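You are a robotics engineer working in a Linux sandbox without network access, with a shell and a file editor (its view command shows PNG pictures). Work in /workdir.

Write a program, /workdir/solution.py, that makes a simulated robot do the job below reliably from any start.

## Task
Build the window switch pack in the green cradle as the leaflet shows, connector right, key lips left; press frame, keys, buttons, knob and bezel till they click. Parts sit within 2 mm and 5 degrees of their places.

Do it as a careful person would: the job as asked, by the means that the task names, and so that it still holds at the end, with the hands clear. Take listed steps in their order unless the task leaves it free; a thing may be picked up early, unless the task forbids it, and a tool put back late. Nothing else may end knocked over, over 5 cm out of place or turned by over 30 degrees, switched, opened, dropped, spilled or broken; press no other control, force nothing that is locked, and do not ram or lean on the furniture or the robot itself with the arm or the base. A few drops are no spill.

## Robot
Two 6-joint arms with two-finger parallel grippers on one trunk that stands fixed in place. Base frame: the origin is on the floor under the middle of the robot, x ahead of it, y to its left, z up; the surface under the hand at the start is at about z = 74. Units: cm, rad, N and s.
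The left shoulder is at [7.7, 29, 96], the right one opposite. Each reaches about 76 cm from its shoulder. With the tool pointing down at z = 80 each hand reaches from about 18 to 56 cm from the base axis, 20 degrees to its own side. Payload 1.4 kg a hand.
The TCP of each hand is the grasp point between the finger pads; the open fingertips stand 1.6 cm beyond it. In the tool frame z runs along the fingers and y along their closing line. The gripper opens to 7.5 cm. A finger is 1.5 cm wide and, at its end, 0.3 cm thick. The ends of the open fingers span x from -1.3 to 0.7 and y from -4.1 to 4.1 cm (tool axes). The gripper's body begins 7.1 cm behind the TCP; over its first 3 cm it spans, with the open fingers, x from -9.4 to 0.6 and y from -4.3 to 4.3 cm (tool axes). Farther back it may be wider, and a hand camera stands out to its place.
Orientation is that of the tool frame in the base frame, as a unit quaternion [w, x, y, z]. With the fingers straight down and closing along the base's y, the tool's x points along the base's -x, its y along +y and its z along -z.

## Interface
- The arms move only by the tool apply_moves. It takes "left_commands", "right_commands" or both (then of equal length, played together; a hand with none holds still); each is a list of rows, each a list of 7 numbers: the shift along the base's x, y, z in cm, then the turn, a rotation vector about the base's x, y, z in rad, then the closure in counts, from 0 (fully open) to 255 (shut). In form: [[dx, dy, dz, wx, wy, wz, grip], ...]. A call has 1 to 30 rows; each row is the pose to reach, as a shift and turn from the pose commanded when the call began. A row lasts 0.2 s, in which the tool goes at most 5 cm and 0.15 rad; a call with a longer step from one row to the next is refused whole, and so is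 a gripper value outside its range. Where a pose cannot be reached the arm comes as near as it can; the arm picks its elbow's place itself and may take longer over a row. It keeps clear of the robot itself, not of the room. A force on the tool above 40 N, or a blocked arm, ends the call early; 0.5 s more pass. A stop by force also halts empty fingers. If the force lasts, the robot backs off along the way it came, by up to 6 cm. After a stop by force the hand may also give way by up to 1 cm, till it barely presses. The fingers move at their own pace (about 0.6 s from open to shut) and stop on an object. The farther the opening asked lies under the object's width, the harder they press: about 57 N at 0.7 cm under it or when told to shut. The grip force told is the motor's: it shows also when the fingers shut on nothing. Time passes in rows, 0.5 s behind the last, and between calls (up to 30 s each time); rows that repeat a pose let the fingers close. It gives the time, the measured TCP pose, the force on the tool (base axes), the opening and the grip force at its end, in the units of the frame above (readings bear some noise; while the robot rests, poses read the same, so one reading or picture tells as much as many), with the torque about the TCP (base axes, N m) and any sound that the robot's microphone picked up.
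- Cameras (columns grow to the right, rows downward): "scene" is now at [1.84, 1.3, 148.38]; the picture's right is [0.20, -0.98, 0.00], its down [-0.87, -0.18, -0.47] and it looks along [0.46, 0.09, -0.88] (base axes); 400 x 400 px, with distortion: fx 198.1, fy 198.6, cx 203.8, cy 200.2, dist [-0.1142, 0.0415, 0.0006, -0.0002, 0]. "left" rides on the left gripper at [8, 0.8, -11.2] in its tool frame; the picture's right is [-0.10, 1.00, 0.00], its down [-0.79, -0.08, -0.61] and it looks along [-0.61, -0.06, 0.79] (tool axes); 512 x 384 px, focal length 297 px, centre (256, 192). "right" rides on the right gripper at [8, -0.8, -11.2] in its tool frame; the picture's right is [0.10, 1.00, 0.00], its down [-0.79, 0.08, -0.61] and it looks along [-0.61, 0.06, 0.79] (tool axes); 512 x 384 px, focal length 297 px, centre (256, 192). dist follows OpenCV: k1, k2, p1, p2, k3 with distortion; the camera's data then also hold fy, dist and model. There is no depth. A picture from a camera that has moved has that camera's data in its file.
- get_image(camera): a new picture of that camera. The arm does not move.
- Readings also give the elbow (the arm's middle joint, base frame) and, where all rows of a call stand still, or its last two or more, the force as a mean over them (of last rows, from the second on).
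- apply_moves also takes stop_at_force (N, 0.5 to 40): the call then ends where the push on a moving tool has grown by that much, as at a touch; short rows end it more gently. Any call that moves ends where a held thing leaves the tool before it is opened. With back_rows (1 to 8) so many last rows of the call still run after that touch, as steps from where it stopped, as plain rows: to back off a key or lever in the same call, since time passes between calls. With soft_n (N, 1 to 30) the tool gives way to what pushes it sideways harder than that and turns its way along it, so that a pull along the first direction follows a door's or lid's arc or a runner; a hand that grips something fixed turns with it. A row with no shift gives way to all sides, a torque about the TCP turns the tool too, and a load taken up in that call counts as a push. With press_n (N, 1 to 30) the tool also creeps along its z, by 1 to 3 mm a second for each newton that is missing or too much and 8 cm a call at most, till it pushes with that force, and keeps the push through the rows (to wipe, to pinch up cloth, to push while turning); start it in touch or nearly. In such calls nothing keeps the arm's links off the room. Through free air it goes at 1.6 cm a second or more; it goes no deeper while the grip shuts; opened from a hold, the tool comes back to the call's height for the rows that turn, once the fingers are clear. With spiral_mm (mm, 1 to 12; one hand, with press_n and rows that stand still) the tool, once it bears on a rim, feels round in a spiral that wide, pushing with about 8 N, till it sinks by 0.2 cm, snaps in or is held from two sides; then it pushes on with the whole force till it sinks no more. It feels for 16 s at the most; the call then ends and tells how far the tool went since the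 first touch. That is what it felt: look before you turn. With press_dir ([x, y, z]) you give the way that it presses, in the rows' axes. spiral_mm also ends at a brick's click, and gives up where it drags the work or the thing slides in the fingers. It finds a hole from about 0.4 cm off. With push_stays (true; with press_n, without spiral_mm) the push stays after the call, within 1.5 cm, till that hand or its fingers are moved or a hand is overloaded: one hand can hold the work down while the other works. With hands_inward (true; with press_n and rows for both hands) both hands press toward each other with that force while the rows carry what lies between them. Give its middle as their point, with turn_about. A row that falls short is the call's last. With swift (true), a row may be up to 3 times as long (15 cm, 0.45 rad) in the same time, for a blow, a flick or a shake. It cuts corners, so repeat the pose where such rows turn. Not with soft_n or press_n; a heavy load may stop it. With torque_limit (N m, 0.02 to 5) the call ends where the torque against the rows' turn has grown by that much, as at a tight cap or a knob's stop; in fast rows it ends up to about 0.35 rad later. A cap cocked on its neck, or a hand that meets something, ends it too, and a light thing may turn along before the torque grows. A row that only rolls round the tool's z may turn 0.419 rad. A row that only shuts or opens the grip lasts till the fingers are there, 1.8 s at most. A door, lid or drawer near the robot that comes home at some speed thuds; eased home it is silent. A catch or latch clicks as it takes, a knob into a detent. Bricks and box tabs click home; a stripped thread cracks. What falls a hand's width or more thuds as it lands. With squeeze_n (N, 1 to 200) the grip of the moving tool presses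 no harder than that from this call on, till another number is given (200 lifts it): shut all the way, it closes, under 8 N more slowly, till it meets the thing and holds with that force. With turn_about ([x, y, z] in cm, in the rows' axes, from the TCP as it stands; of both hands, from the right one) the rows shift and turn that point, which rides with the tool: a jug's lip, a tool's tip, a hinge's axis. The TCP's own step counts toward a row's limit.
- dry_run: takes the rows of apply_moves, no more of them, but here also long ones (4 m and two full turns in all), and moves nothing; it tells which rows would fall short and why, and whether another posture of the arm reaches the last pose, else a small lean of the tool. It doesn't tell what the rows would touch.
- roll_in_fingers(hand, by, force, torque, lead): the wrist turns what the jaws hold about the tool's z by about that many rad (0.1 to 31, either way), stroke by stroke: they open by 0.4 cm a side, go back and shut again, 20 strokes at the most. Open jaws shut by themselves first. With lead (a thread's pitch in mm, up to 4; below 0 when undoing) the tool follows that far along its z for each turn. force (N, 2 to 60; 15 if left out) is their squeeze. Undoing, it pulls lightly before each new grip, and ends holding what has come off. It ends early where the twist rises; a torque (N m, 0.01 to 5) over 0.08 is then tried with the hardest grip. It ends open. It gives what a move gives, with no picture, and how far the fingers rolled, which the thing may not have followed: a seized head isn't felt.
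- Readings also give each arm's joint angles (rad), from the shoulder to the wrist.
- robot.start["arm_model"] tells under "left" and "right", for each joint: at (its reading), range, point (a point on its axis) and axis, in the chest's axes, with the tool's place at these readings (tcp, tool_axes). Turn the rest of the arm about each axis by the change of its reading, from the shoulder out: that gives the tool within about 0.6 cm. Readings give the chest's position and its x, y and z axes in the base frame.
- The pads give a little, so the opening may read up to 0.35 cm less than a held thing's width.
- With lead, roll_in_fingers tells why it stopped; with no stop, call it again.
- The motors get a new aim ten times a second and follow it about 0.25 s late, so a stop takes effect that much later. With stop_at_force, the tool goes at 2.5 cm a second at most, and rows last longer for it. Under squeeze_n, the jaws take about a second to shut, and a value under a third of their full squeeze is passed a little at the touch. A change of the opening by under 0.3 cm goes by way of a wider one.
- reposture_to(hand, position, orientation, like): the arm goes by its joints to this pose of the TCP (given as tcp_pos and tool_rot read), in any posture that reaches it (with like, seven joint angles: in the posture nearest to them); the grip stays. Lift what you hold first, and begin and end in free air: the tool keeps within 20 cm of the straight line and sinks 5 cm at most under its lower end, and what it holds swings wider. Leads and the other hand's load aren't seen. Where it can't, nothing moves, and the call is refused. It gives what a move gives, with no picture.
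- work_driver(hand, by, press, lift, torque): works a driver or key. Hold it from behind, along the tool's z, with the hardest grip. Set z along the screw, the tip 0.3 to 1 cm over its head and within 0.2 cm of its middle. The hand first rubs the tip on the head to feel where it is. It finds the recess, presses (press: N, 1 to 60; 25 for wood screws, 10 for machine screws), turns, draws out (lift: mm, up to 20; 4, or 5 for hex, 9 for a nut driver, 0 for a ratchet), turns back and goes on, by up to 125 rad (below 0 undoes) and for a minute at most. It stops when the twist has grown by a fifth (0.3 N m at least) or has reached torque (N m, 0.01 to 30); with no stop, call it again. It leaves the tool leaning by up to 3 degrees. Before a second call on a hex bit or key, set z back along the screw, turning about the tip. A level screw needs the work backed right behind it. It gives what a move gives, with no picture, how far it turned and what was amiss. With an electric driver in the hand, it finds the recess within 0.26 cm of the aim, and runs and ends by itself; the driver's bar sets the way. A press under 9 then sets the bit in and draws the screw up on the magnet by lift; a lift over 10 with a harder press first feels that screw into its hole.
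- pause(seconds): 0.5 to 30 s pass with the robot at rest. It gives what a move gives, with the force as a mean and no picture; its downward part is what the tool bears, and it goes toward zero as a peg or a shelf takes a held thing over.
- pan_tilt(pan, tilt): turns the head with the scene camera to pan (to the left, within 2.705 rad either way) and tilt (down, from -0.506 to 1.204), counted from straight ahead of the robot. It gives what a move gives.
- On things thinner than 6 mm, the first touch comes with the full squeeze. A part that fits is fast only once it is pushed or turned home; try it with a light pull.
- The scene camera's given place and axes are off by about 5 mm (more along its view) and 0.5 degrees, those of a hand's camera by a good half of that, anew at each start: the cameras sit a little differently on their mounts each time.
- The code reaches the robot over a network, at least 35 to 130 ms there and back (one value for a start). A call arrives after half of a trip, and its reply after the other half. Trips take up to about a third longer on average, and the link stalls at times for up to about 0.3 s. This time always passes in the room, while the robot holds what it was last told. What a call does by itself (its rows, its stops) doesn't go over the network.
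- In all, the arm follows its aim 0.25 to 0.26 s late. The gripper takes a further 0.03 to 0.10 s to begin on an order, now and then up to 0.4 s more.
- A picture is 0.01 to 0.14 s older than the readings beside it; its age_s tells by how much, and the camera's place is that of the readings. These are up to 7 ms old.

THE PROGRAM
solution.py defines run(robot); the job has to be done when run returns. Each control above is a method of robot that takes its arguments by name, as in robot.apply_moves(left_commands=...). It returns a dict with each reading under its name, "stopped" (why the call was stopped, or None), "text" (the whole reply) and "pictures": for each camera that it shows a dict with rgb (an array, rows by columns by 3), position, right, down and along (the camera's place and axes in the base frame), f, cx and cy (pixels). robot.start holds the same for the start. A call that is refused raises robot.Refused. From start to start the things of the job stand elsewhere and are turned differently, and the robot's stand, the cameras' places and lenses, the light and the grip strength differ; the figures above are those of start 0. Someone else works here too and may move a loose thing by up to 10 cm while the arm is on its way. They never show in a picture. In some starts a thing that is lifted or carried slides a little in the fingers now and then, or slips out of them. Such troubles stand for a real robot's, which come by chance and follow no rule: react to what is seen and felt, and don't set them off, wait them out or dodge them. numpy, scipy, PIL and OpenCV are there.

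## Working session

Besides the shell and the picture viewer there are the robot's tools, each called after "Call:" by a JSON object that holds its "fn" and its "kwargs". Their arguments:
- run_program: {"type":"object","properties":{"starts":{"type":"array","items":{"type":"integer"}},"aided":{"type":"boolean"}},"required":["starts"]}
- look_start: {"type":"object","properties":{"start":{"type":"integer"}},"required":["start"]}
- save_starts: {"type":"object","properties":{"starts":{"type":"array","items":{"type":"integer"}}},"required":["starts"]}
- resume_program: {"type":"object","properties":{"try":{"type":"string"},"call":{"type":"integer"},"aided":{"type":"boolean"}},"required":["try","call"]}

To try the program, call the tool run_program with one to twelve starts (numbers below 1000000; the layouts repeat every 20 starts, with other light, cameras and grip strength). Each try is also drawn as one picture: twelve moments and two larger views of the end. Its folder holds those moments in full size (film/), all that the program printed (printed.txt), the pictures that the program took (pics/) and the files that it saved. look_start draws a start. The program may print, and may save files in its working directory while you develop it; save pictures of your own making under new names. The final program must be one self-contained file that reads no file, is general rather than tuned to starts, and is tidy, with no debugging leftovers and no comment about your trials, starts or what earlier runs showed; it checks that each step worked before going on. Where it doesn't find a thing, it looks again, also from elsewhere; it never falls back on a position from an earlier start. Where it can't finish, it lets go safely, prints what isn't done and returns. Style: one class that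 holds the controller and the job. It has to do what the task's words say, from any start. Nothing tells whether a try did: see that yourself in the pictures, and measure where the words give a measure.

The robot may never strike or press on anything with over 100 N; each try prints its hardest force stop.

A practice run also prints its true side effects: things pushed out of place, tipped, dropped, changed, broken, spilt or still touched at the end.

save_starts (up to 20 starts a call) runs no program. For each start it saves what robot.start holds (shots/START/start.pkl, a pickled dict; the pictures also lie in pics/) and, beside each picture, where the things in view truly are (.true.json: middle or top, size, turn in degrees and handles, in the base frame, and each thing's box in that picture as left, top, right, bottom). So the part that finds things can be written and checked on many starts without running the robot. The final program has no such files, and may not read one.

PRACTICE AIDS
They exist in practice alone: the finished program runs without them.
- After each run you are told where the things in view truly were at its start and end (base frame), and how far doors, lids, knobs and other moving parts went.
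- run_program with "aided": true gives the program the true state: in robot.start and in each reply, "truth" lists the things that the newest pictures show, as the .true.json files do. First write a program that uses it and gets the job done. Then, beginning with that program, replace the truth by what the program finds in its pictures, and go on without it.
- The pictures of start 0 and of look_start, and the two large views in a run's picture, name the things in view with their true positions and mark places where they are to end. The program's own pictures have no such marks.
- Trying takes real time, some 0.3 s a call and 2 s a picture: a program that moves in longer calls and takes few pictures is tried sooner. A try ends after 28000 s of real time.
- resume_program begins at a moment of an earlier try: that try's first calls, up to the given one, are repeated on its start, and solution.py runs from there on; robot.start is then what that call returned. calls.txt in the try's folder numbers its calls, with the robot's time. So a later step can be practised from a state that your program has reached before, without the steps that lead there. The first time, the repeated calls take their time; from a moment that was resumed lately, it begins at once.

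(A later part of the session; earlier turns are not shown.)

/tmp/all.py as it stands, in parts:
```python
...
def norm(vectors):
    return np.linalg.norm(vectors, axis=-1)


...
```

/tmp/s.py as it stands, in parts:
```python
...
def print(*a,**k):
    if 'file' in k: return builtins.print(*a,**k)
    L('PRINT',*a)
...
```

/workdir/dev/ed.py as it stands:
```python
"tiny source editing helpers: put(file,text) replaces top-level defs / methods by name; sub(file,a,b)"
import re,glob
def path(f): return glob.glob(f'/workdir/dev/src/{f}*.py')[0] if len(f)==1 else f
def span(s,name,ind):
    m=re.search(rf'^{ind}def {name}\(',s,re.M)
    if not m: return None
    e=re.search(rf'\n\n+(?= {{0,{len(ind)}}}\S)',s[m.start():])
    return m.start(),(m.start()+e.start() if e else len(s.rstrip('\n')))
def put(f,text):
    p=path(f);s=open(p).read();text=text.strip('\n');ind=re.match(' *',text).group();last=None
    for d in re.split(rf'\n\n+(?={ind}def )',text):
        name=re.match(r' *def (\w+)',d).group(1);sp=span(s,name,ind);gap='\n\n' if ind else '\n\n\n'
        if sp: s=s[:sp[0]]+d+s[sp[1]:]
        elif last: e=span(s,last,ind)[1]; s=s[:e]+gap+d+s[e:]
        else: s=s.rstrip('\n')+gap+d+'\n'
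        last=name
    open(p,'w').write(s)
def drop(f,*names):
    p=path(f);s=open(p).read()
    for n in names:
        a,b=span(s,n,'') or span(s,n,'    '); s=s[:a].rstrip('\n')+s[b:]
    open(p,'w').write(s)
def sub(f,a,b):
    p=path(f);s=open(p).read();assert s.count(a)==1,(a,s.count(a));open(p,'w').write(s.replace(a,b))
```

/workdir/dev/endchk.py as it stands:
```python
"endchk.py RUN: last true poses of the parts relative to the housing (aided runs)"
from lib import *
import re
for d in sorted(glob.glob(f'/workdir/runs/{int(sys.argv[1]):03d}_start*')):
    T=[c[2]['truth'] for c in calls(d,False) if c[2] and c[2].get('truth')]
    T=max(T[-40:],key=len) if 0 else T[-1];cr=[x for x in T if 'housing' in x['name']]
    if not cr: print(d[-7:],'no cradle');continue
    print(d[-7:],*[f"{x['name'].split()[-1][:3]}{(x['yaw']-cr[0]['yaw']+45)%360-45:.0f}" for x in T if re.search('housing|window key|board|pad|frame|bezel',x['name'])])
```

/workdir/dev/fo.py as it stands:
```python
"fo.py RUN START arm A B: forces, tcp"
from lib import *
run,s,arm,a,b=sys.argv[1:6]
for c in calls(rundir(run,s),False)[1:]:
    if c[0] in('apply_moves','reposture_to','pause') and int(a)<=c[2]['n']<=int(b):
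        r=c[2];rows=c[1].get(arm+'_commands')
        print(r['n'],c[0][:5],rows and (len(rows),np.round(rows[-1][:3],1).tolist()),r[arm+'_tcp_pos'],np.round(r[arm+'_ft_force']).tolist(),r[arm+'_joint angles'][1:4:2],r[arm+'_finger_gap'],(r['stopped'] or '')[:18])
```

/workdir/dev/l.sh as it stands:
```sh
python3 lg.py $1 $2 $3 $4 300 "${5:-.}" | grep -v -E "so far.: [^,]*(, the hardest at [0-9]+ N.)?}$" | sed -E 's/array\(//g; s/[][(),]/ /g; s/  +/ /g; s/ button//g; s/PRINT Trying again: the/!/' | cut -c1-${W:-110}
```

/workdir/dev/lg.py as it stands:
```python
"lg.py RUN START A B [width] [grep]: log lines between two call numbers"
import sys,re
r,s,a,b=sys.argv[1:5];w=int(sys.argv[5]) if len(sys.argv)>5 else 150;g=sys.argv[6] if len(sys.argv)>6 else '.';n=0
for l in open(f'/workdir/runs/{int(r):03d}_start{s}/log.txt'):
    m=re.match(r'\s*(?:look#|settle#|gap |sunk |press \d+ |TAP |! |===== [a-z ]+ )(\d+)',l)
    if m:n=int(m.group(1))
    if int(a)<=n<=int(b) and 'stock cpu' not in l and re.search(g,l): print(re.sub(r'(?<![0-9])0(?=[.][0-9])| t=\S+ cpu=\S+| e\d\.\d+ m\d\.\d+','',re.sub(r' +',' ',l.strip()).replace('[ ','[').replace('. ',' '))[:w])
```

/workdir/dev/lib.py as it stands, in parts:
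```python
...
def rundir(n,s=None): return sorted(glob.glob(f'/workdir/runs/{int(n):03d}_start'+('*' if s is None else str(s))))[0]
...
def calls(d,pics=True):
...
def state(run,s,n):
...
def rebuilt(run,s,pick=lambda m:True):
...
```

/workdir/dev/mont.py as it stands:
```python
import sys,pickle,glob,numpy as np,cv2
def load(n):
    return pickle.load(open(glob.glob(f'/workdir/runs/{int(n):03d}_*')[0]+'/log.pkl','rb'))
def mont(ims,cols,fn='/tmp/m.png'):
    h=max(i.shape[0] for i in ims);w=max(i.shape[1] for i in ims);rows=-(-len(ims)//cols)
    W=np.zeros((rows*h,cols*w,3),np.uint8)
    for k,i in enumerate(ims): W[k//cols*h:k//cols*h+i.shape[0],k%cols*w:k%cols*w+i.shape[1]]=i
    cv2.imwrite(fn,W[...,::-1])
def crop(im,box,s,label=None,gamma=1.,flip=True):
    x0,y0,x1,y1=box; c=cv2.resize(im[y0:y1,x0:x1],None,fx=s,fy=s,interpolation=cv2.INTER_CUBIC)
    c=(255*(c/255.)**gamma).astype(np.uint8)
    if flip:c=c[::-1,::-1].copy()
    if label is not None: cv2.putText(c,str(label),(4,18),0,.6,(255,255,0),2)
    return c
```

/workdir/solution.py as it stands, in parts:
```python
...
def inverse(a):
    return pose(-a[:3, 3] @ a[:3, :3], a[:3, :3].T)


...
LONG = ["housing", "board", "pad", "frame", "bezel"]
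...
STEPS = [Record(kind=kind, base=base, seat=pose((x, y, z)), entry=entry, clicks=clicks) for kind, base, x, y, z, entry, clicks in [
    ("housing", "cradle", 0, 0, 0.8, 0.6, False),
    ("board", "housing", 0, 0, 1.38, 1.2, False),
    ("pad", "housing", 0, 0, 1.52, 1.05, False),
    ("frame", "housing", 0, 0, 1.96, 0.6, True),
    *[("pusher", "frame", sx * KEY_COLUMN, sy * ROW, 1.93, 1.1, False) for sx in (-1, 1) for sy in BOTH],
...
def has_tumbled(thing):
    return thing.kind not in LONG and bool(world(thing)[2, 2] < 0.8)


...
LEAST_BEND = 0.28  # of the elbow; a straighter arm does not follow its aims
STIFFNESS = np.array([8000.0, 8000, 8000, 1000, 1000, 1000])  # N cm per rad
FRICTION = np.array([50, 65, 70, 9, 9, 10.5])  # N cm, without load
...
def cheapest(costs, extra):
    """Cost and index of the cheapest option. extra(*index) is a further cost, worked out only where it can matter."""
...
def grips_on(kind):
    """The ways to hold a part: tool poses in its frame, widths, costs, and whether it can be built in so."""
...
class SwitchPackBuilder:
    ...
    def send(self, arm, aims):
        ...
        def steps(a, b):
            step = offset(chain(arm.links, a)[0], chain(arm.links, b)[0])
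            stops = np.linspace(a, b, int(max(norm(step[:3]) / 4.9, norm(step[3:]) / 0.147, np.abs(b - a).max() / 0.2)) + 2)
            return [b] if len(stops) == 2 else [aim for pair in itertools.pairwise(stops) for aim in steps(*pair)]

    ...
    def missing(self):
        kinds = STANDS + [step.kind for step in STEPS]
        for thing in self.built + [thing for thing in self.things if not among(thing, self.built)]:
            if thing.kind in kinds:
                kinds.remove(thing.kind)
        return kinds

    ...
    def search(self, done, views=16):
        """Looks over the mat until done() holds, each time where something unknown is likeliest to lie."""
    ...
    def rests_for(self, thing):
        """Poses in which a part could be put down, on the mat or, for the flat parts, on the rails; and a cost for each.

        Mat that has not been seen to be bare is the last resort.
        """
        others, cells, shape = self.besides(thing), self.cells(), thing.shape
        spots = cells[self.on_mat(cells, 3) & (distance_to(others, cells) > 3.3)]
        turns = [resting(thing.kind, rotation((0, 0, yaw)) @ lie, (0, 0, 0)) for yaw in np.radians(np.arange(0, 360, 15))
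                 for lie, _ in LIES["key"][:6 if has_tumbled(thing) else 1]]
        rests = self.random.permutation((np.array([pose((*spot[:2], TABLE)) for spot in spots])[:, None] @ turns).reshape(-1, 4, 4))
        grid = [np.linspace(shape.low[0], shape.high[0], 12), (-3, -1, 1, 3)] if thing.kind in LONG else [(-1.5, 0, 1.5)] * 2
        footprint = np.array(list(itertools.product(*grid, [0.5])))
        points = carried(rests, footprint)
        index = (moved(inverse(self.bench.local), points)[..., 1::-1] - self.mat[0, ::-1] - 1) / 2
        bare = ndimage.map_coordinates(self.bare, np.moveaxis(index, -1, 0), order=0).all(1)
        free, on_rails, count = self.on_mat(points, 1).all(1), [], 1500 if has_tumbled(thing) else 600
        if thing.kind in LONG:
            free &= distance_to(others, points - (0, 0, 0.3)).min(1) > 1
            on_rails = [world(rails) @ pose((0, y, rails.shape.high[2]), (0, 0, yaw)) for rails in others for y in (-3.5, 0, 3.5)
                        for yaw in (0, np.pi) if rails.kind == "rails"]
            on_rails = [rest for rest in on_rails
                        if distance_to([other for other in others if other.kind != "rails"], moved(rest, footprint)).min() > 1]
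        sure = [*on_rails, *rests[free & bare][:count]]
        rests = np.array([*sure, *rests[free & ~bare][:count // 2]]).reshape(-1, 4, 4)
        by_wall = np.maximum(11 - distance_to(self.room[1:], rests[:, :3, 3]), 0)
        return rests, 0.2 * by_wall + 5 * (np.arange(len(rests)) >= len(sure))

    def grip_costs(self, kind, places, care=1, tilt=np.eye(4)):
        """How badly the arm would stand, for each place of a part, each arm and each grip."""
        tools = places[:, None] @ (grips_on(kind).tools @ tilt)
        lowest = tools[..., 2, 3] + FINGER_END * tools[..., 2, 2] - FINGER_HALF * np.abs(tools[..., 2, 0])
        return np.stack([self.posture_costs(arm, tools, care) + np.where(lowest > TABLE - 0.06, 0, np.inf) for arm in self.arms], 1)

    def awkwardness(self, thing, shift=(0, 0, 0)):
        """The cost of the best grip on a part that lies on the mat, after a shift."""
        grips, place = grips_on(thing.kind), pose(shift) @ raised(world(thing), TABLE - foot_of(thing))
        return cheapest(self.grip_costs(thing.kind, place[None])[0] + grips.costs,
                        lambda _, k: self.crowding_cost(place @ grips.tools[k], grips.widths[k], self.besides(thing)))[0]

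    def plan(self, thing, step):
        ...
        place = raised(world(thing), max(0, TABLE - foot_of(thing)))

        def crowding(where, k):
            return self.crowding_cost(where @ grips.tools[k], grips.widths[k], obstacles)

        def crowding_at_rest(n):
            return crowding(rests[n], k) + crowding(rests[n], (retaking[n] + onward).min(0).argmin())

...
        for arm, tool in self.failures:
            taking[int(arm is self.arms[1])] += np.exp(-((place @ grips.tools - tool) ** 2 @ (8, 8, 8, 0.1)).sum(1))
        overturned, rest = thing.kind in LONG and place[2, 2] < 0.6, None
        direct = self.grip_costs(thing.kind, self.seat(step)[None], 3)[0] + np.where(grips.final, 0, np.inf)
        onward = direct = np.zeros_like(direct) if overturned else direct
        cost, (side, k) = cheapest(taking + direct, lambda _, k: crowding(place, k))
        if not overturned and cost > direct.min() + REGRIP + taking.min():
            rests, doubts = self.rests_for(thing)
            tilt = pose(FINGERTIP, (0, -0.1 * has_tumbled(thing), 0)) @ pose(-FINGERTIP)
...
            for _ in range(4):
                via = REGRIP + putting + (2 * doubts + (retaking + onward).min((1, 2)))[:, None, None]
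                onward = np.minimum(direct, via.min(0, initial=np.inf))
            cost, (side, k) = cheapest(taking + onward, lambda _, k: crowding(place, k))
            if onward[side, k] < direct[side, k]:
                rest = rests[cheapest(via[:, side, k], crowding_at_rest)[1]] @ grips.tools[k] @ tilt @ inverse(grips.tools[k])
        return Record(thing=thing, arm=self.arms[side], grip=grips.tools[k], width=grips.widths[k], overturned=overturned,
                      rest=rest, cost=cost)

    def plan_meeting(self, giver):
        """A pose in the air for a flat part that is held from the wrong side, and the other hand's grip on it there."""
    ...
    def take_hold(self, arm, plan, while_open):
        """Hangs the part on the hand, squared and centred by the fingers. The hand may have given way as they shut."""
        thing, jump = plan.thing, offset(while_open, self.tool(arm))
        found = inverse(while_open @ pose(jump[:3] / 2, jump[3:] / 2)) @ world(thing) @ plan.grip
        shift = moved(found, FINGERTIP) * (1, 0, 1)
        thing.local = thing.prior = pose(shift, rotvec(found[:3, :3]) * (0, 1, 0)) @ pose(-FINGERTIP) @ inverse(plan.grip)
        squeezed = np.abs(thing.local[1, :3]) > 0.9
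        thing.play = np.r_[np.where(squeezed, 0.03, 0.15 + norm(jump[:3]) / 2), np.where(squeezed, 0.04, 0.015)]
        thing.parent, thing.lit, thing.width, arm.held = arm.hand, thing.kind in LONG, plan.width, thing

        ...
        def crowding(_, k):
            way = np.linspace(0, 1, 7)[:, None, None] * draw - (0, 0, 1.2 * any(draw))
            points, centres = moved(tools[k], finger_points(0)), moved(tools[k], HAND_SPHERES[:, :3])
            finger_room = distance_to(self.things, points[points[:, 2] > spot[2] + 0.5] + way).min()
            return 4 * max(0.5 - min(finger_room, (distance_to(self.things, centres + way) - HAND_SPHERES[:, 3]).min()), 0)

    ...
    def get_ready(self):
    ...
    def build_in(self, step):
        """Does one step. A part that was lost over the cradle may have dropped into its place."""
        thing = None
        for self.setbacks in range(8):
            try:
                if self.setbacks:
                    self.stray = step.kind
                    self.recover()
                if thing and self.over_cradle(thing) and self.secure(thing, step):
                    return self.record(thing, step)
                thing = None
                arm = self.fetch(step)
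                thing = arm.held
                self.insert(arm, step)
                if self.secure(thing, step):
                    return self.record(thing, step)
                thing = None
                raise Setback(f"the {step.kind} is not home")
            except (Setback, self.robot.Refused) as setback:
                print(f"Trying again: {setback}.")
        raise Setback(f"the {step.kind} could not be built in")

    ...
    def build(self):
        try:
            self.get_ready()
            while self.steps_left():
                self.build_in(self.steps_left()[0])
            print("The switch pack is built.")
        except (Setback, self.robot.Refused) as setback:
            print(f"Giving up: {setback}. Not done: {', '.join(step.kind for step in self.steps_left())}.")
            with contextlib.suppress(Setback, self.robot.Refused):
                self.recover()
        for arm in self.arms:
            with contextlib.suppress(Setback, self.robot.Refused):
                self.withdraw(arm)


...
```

View /tmp/m.png

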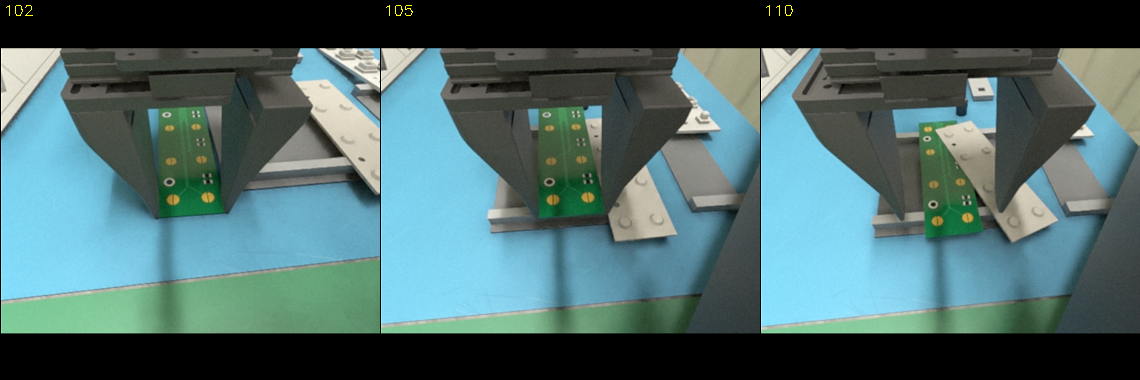

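```bash
cd /workdir/dev; W=250 sh l.sh 036 113 572 600 'plan|PRINT|TAP|press|gap|===|!|view'; python3 fo.py 036 113 left 578 590;  python3 fo.py 036 113 right 570 590; python3 - <<'E'
from lib import *
b=state(36,113,584);c=b.next;print(c[2]['stopped']);print(np.array(c[1]['left_commands'])[::2,:3].round().tolist());print(b.m['leaflet'][:3,3],[ (k,c[2][k]) for k in c[2] if 'elbow' in k or 'joint' in k])
E
```

```text
===== blue 572 1054.8
plan blue@ 11.6 9.2 -0 75/0 s.00x0 'left' 50 5.5 True 
gap 582 1.25 1.4 -0 -.9 4.7 -.4 0 -0 
! 585 apply_moves {'stops so far': 1 'stopped': 'stopped in row 16 left hand : the arm was blocked; the commanded pose is now the measured one'}
! left arm stopped short: stopped in row 16 left hand : the arm was blocked; the commanded pose is now the measured one.
plan blue@ -12.2 4.7 0 41/0 s1.00x28 'left' 35 1.4 False 
578 apply (3, [0.2, -0.1, 1.4]) [65.64, 7.13, 74.45] [2.0, -0.0, 1.0] [1.435, 0.553] 3.26 
579 apply (7, [0.3, 0.0, 3.6]) [65.32, 7.26, 75.62] [1.0, -0.0, -2.0] [1.401, 0.565] 3.26 
580 apply (4, [-0.6, 0.1, -4.9]) [65.31, 7.24, 74.47] [-7.0, 1.0, 2.0] [1.422, 0.571] 3.26 
581 apply (3, [0.6, -0.0, 1.4]) [65.61, 7.2, 74.57] [-3.0, 0.0, -0.0] [1.428, 0.562] 3.26 
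582 apply (5, [-0.3, -0.0, -0.7]) [65.62, 7.12, 74.6] [-4.0, 1.0, 1.0] [1.428, 0.56] 1.25 
584 apply (5, [0.8, 0.1, 4.3]) [65.36, 7.36, 75.99] [-1.0, 0.0, -2.0] [1.382, 0.595] 1.25 
585 apply (16, [-12.9, 11.5, 7.4]) [52.7, 18.56, 85.24] [-4.0, 0.0, -1.0] [0.48, 1.916] 1.25 stopped in row 16 
586 pause None [52.51, 18.58, 85.1] [-4.0, 0.0, -0.0] [0.48, 1.916] 1.25 
587 apply (3, [-0.2, 0.4, 0.7]) [52.2, 18.72, 85.06] [-2.0, 0.0, -2.0] [0.48, 1.908] 1.25 
588 repos None [52.15, 18.66, 85.04] [1.0, 0.0, 0.0] [0.478, 1.908] 1.25 
589 apply (20, [-7.6, 2.5, -8.6]) [45.14, 21.34, 77.16] [-0.0, -0.0, 1.0] [0.799, 1.679] 1.25 
570 apply (3, [5.6, 3.6, 7.3]) [53.16, 2.46, 78.14] [-2.0, -2.0, 3.0] [0.918, 1.44] 1.3 
571 apply (5, [0.1, 0.1, -0.1]) [53.15, 2.49, 78.14] [-2.0, -1.0, 1.0] [0.92, 1.438] 2.68 
572 apply (7, [0.6, 0.2, 5.6]) [53.11, 2.24, 81.19] [0.0, 1.0, -3.0] [0.857, 1.415] 2.68 
573 apply (21, [-32.5, -45.0, 17.7]) [21.21, -42.48, 100.95] [-3.0, 2.0, -1.0] [-0.159, 1.847] 2.68 
574 apply None [21.22, -42.49, 100.97] [-2.0, 2.0, -2.0] [-0.159, 1.845] 2.68 
576 apply None [21.22, -42.51, 100.99] [-1.0, 2.0, -3.0] [-0.159, 1.845] 2.68 
577 apply None [21.23, -42.52, 101.0] [-2.0, 3.0, -1.0] [-0.159, 1.845] 2.68 
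578 apply None [21.23, -42.52, 101.0] [-1.0, 3.0, -2.0] [-0.159, 1.845] 2.68 
579 apply None [21.26, -42.53, 101.02] [-2.0, 2.0, -2.0] [-0.159, 1.843] 2.68 
580 apply None [21.26, -42.54, 101.03] [-0.0, 1.0, -2.0] [-0.159, 1.843] 2.68 
581 apply None [21.27, -42.54, 101.04] [-1.0, 2.0, -1.0] [-0.159, 1.843] 2.68 
582 apply None [21.27, -42.54, 101.04] [-1.0, 2.0, -2.0] [-0.159, 1.843] 2.68 
584 apply None [21.28, -42.55, 101.05] [-1.0, 2.0, -2.0] [-0.159, 1.841] 2.68 
585 apply None [21.29, -42.57, 101.06] [-0.0, 0.0, 0.0] [-0.159, 1.841] 2.68 stopped in row 16 
586 pause None [21.29, -42.57, 101.06] [-0.0, -0.0, -1.0] [-0.159, 1.841] 2.68 
587 apply None [21.29, -42.57, 101.06] [-1.0, 0.0, -1.0] [-0.159, 1.841] 2.68 
588 repos None [21.29, -42.57, 101.06] [-0.0, 1.0, 0.0] [-0.159, 1.841] 2.68 
589 apply None [21.29, -42.57, 101.06] [-0.0, -0.0, -0.0] [-0.159, 1.841] 2.68 
stopped in row 16 (left hand): the arm was blocked; the commanded pose is now the measured one
[[0.0, 0.0, 1.0], [-0.0, 0.0, 6.0], [-1.0, 0.0, 9.0], [-1.0, 1.0, 9.0], [-3.0, 3.0, 8.0], [-5.0, 5.0, 8.0], [-8.0, 7.0, 8.0], [-11.0, 10.0, 8.0]]
[ 2.7  17.54  0.  ] [('left_joint angles', [0.15, 0.48, 0.0, 1.916, 0.021, 1.189, -0.469]), ('left_elbow', [19.99, 27.91, 119.4]), ('right_joint angles', [-0.686, -0.159, 0.0, 1.841, 1.403, 1.574, 0.003]), ('right_elbow', [4.31, -28.6, 122.1]), ("left joints allow a turn about the tool's z of", [1.571, -2.618])]
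```

```bash
cd /workdir/dev; cat rows.py | head -20; python3 rows.py 036 113 left 585 | cut -c1-120; grep -h "was blocked" ../runs/0{27,28,29,30,35,36}*/log.txt | grep -c PRINT
```

```text
"rows.py RUN START arm N: joint aims of the rows of a call"
from lib import *
def aims_of(run,s,h):
    C=calls(rundir(run,s),False)
    class R: start=C[0][2]
    b=SwitchPackBuilder(R);a=b.arms[h=='right'];aim=None
    for c in C[1:]:
        if c[0] in('mark','get_image'): continue
        b.note(c[2])
        if c[0]=='reposture_to' and c[1]['hand']==h:
            q=np.array(c[1]['orientation']);aim=pose(c[1]['position'],unit(q[1:])*2*np.arccos(q[0]))
        if c[0]=='apply_moves' and h+'_commands' in c[1] and aim is not None:
            T=np.array([aim]+[pose(aim[:3,3]+r[:3],rotation(r[3:6])@aim[:3,:3]) for r in c[1][h+'_commands']]);aim=T[-1]
            yield c[2],a,T,solve_joints(a.links,T)[0]
        if c[2].get('stopped') or any('out of reach' in k and h in k for k in c[2]): aim=chain(a.links,a.joints)[0]
if __name__=='__main__':
    for r,a,T,J in aims_of(*sys.argv[1:4]):
        if str(r['n']) in sys.argv[4:]:
            for k in range(1,5): print(k,' '.join(f'{x:.2f}' for x in J[:,k]))
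1 1.36 1.33 1.30 1.27 1.23 1.21 1.20 1.13 1.06 0.99 0.91 0.84 0.76 0.68 0.61 0.54 0.48
2 0.56 0.58 0.55 0.52 0.52 0.52 0.52 0.67 0.82 0.97 1.11 1.26 1.40 1.55 1.67 1.79 1.89
3 0.57 0.59 0.64 0.70 0.74 0.76 0.77 0.68 0.59 0.51 0.44 0.36 0.28 0.20 0.14 0.08 0.03
4 1.03 1.03 1.03 1.02 1.02 1.02 1.02 1.04 1.05 1.07 1.09 1.10 1.12 1.15 1.17 1.19 1.21
1
```

```bash
cd /workdir/dev; W=110 sh l.sh 036 99 820 875 'plan|PRINT|TAP|press|gap|===|!|sunk'; python3 - <<'E'
from lib import *
last=None
for c in calls(rundir(36,99),False):
    if c[0]=='get_image' and 825<c[2]['n']:
        v=[(x['centre'],x['yaw'],x['tilt']) for x in c[2]['truth'] if 'silver' in x['name'] and norm(np.array(x['centre'][:2])-(43.9,12.4))<1]
        if v and v!=last: print(c[2]['n'],v);last=v
E
python3 endchk.py 036 | tail -14 | cut -c1-150
```

```text
===== silver key 820 1668.4
plan silver key@ 14.5 3.2 -.1 8/3 s.00x0 'left' 35 1.1 False 
plan silver key@ 10.4 4.1 -0 -3/2 s.87x47 'left' 25 .9 False 
gap 827 1.76 1.88 1.3 0 .2 0 -.3 0 
sunk 843 -.8 -.1 4.8 -.8 .5 -.2 
! 844 apply_moves {'heard': 'snap'}
press 1 845 -.7 0 -.4 
===== silver key 847 1718.1
plan silver key@ 14.5 3.1 -.1 10/3 s.91x67 'left' 35 1.1 False 
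gap 854 1.78 1.88 -3 0 -.5 0 .3 0 
sunk 871 -1.2 -.3 3.6 0 1.1 .3 
! 872 apply_moves {'heard': 'snap'}
press 1 873 1.2 -1.7 .3 
===== black key 875 1766.0
plan black key@ 11.4 -3 -.1 -128/2 s.97x32 'left' 32 2.3 True 
plan black key@ 19.9 -5 -0 -48/1 s.00x0 'right' 41 2.8 True 
859 [([44.1, 12.2, 79.7], -43.0, 7)]
866 [([44.0, 12.4, 78.5], -42.0, 4)]
869 [([44.0, 12.4, 78.5], -41.0, 3)]
878 [([43.9, 12.4, 77.5], -41.0, 0)]
928 [([43.8, 12.4, 77.5], -41.0, 0)]
1093 [([43.9, 12.4, 77.5], -41.0, 0)]
1126 [([43.9, 12.3, 77.5], -41.0, 0)]
tart100 hou0 boa0 pad0 fra0 key0 key0 key0 key0 bez180
tart102 hou0 boa0 pad0 fra0 key0 key-1 key0 key0 bez180
tart107 hou0 boa0 pad0 fra0 key1 key0 key1 key0 bez0
tart110 hou0 fra0 key0 key0 key0 key0 bez180
tart111 hou0 boa0 pad0 fra0 key-1 key0 key0 key0 bez180
tart113 hou0 boa0 pad0 fra0 key-1 key0 key0 key-1 bez-1
tart115 hou0 boa0 pad0 fra0 key0 key1 key-1 key0 bez180
tart117 hou0 boa0 pad0 fra0 key-1 key0 key0 key0 bez0
start94 hou0 boa0 pad0 fra0 key0 key0 key0 key0 bez180
start97 hou0 boa0 pad0 fra0 key0 key0 key0 key0 bez0
start98 hou0 boa0 pad0 fra0 key-1 key0 key0 key0 bez180
start99 hou0 boa0 pad0 fra1 key4 key0 key0 key1 bez0
```

```bash
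cd /workdir/dev; for r in 027 028 029 030 035; do python3 endchk.py $r; done | tr ' ' '\n' | grep -E "^(key|fra|bez|hou|boa|pad)" | sort | uniq -c | tr '\n' ' ' | tr -s ' '; echo; W=150 sh l.sh 036 99 850 871 'look' | sed -E 's/(look#[0-9]+) [^*]*/\1 /'; S=3 python3 show.py 036 99 851:silver:40+ 855:silver:40+ 869:silver:40+
```

```text
 1 bez-1 1 bez-40 1 bez-6 1 bez-8 16 bez0 2 bez1 2 bez179 33 bez180 2 bez181 1 bez182 1 boa-1 49 boa0 1 boa29 1 fra-3 59 fra0 60 hou0 36 key-1 1 key-18 5 key-2 1 key-4 1 key-41 1 key-7 155 key0 31 key1 1 key114 2 key16 1 key2 1 key224 1 key270 1 key86 1 pad-4 50 pad0 
look#850 *sil.82
look#855 *sil.95 held -1.1 .1 .5 -1.2 -.2 .2 
look#860 *cra.93 *sil.89 *fra.78 held 1.2 .3 -1.7 2.1 -1.2 -1.2 
look#867 *cra.94 *sil.80 *fra.76 held .1 0 -.1 .3 .2 -.2 
look#870 *cra.94 *sil.79 *fra.74 sil.56 held -0 0 -.1 .2 .2 -.2 
```

View /tmp/m.png

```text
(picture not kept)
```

```bash
cd /workdir/dev; cat show.py | cut -c1-220
```

```text
"show.py run start call[:kind[:zoom]] ... : crops of the pictures of those looks, around the named (or held) thing; suffix + overlays edges"
from lib import *
C=calls(rundir(sys.argv[1],sys.argv[2]),False);ims=[];S=int(os.environ.get('S',380))
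for a in sys.argv[3:]:
    ov=a.endswith('+');a=a.rstrip('+').split(':');i=[i for i,c in enumerate(C) if c[0]=='mark' and c[1]['tag']=='look' and c[1]['n']>=int(a[0])][0];m=C[i][1]
    th=[t for t in m['things'] if (t['kind'].startswith(a[1]) if len(a)>1 and a[1] else t['held'] and not t['built'])];th=min(th,key=lambda t:norm(t['pose'][:3,3]-m['bench'][:3,3])-99*t['held']) if th else None
    for c,cam in zip(C[i-len(m['cams']):i],m['cams']):
        p=list(c[2]['pictures'].values())[0];im=cv2.imread(p['file']);v=Record(focal=p['f'],centre=np.array([255.5,191.5]))
        if th:
            sh=SHAPES[th['kind']];px,d=project(v,moved(th['pose'],(sh.low+sh.high)/2),cam);r=(float(a[2]) if len(a)>2 else norm(sh.high-sh.low)*.5+.8)*297/d
        else: px,r=np.array([256,192.]),256
        if th and (d<0 or not(0<px[0]<512 and 0<px[1]<384)): continue
        k=S/2/r;M=np.array([[-k,0,S/2+k*px[0]],[0,-k,S/2+k*px[1]]]);o=u8(cv2.warpAffine(im,M,(S,S),flags=cv2.INTER_CUBIC).astype(float),float(os.environ.get('G',.75)))
        if ov:
            v.local=cam;v.parent=None;v.usable=np.ones((384,512),np.float32);sc=[node(t['pose'],shape=SHAPES[t['kind']]) for t in m['things']]
            for t in sc:
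                q=probes(v,t,sc)
                for x,dd in zip(q.pixel,q.along) if q else []: cv2.line(o,*[tuple(((M@np.r_[x+s*dd*.22,1])*16).astype(int)) for s in(1,-1)],(0,0,255),1,cv2.LINE_AA,4)
        cv2.putText(o,str(m['n']),(3,15),0,.5,(0,255,255));ims.append(o)
w=min(len(ims),1560//S);ims+=[0*ims[0]]*(-len(ims)%w);cv2.imwrite('/tmp/m.png',np.vstack([np.hstack(ims[i:i+w]) for i in range(0,len(ims),w)]))
```

```bash
cd /workdir/dev; S=300 python3 show.py 036 99 842::1.7+ 855::1.7+ 870::1.7+
```

```text
(no output)
```

View /tmp/m.png

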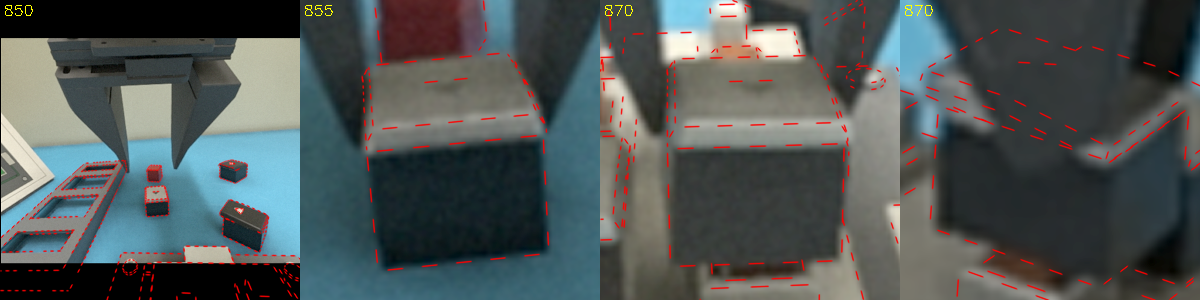

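```bash
cd /workdir/dev; cat > t.py <<'E'
from ed import *
sub('h','''            cost, (side, k) = cheapest(taking + onward, lambda _, k: crowding(place, k))
            if onward[side, k] < direct[side, k]:
                rest = rests[cheapest(via[:, side, k], crowding_at_rest)[1]] @ grips.tools[k] @ tilt @ inverse(grips.tools[k])
        return Record(thing=thing, arm=self.arms[side], grip=grips.tools[k], width=grips.widths[k], overturned=overturned,
                      rest=rest, cost=cost)
''','''            cost, (side, k) = cheapest(taking + onward, lambda _, k: crowding(place, k))
            if onward[side, k] < direct[side, k]:
                extra, n = cheapest(via[:, side, k] - onward[side, k], crowding_at_rest)
                if cost + extra < plan.cost:
                    plan = chosen(rests[n] @ grips.tools[k] @ tilt @ inverse(grips.tools[k]))
        return plan
''')
sub('h','''        taking = self.grip_costs(thing.kind, place[None])[0] + grips.costs
        for arm, tool in self.failures:
            taking[int(arm is self.arms[1])] += np.exp(-((place @ grips.tools - tool) ** 2 @ (8, 8, 8, 0.1)).sum(1))
        overturned, rest = thing.kind in LONG and place[2, 2] < 0.6, None
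''','''        def chosen(rest):
            return Record(thing=thing, arm=self.arms[side], grip=grips.tools[k], width=grips.widths[k], overturned=overturned,
                          rest=rest, cost=cost)

        taking = (self.grip_costs(thing.kind, place[None]) + self.misgivings(thing.kind, place[None]))[0]
        overturned = thing.kind in LONG and place[2, 2] < 0.6
''')
sub('h','''lambda _, k: crowding(place, k))
        if not overturned''','''lambda _, k: crowding(place, k))
        plan = chosen(None)
        if not overturned''')
sub('h','''            retaking = self.grip_costs(thing.kind, rests) + grips.costs
            putting = self.grip_costs(thing.kind, rests, 1, tilt) if has_tumbled(thing) else retaking - grips.costs
''','''            squarely = self.grip_costs(thing.kind, rests)
            putting = self.grip_costs(thing.kind, rests, 1, tilt) if has_tumbled(thing) else squarely
            retaking = squarely + self.misgivings(thing.kind, rests)
''')
sub('h','''    def awkwardness(''','''    def misgivings(self, kind, places):
        """What speaks against each grip itself, in the same order; more if one like it has just failed."""
        grips = grips_on(kind)
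        tools, costs = places[:, None] @ grips.tools, np.tile(grips.costs, (len(places), 2, 1))
        for arm, tool in self.failures:
            costs[:, int(arm is self.arms[1])] += np.exp(-((tools - tool) ** 2 @ (8, 8, 8, 0.1)).sum(-1))
        return costs

    def awkwardness(''')
sub('h','''if rails.kind == "rails"]''','''if rails.kind == "rails" and "pad" not in self.missing()]''')
sub('i','''        thing = None
        for self.setbacks''','''        thing, self.failures = None, []
        for self.setbacks''')
sub('i','''            self.get_ready()
''','''            self.get_ready()
            self.search(lambda: set(LONG).isdisjoint(self.missing()), 5)
''')
sub('i','''np.where(squeezed, 0.04, 0.015)]''','''
                           np.where(squeezed, 0.04, 0.025 if "key" in thing.kind else 0.015)]''')
sub('i','norm(jump[:3]) / 2), \n','norm(jump[:3]) / 2),\n')
sub('f','''            stops = np.linspace(a, b, int(max(norm(step[:3]) / 4.9, norm(step[3:]) / 0.147, np.abs(b - a).max() / 0.2)) + 2)
''','''            stops = np.linspace(a, b, int(max(norm(step[:3]) / 4.9, norm(step[3:]) / 0.147, *np.abs(b - a) / STRIDE)) + 2)
''')
sub('e','''STIFFNESS =''','''STRIDE = np.array([0.2, 0.11, 0.13, 0.2, 0.2, 0.2])  # rad in a row, at most
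STIFFNESS =''')
E
python3 t.py; grep -n "def cheapest" -A16 src/*.py | cut -d- -f3- | cut -c1-150; cat src/*.py tap.py e13.py > ../solution.py; python3 chk.py
cat > t.py <<'E'
from lib import *
import re
# replay some plans that used a regrip
for run,s in ((36,99),(36,115),(36,117),(35,85)):
    Ls=open(rundir(run,s)+'/log.txt').read().split('\n');n=0;todo=[]
    for l in Ls:
        if l.startswith(' look#'): n=int(l[6:].split()[0]);fresh=True
        if '+ new' in l: fresh=False
        if l.startswith('plan') and 'True)' in l and fresh and not(s==99 and 300<n<700): todo.append((n,l))
    for n,l in todo[:4]:
      for b,m,V in rebuilt(run,s,lambda m:m['n']==n):
        kind=l[5:l.index('@')];p=np.array(re.search(r'\[(.*?)\]',l).group(1).split(),float)
        th=min([t for t in b.things if t.kind==kind],key=lambda t:norm(t.local[:3,3]-p));st=[x for x in STEPS if x.kind==kind][0]
        b.built=b.built+[t for t in b.things if t.t['held']]
        t0=time.process_time();P=b.plan(th,st);print(s,n,kind,l[l.index('('):],'->',P.arm.name,round(P.cost,1),P.rest is not None,round(time.process_time()-t0,1))
E
python3 t.py
```

```text
src/e_kin.py:143:def cheapest(costs, extra):
    """Cost and index of the cheapest option. extra(*index) is a further cost, worked out only where it can matter."""
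    best = (np.inf, (0,) * costs.ndim)
    for index in zip(*np.unravel_index(np.argsort(costs, axis=None)[:400], costs.shape)):
        if costs[index] >= best[0]:
            break
        best = min(best, (costs[index] + extra(*index), index))
    return best


# ----------------------------------------------------------------------------------------------------------- grips

def grip_from_above(x, y, level, facing, pitch):
    """The tool pose with the pads around a point and the fingers' lowest corner at a level."""
    turn = tool_turn(facing, pitch)
    tip = turn @ (0.3 * np.clip(pitch / 0.45, -1, 1), 0, FINGER_END - 0.35)
    return pose((x - tip[0], y - tip[1], level + FINGER_END * np.cos(pitch) + FINGER_HALF * abs(np.sin(pitch))), turn)
unused: ['os'] ['__init__', 'build']
99 234 pad ('left', 26, 2.6, True) -> left 0.5 False 0.0
99 249 pad ('left', 26, 2.2, True) -> left 0.6 False 0.0
99 264 pad ('left', 16, 2.1, True) -> left 0.5 False 0.0
99 279 pad ('left', 16, 2.1, True) -> left 0.5 False 0.0
115 115 frame ('left', 5, 2.1, True) -> left 2.1 True 1.7
115 303 silver key ('right', 36, 4.4, True) -> right 4.3 True 0.7
115 319 silver key ('right', 36, 4.3, True) -> right 4.3 True 0.7
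115 360 black key ('left', 36, 3.0, True) -> left 3.0 True 0.7
117 141 pusher ('right', 26, 2.3, True) -> right 2.3 True 0.8
117 170 pusher ('right', 26, 2.2, True) -> right 2.3 True 0.7
117 256 silver key ('right', 37, 3.7, True) -> right 3.8 True 0.6
117 424 silver key ('right', 12, 4.7, True) -> right 4.8 True 1.4
85 540 green button ('right', 32, 6.0, True) -> right 6.9 True 1.4
85 565 green button ('right', 50, 3.4, True) -> right 3.4 True 1.3
85 754 green button ('right', 5, 5.1, True) -> right 0.5 False 0.0
85 769 green button ('right', 50, 3.5, True) -> right 3.5 True 1.2
```

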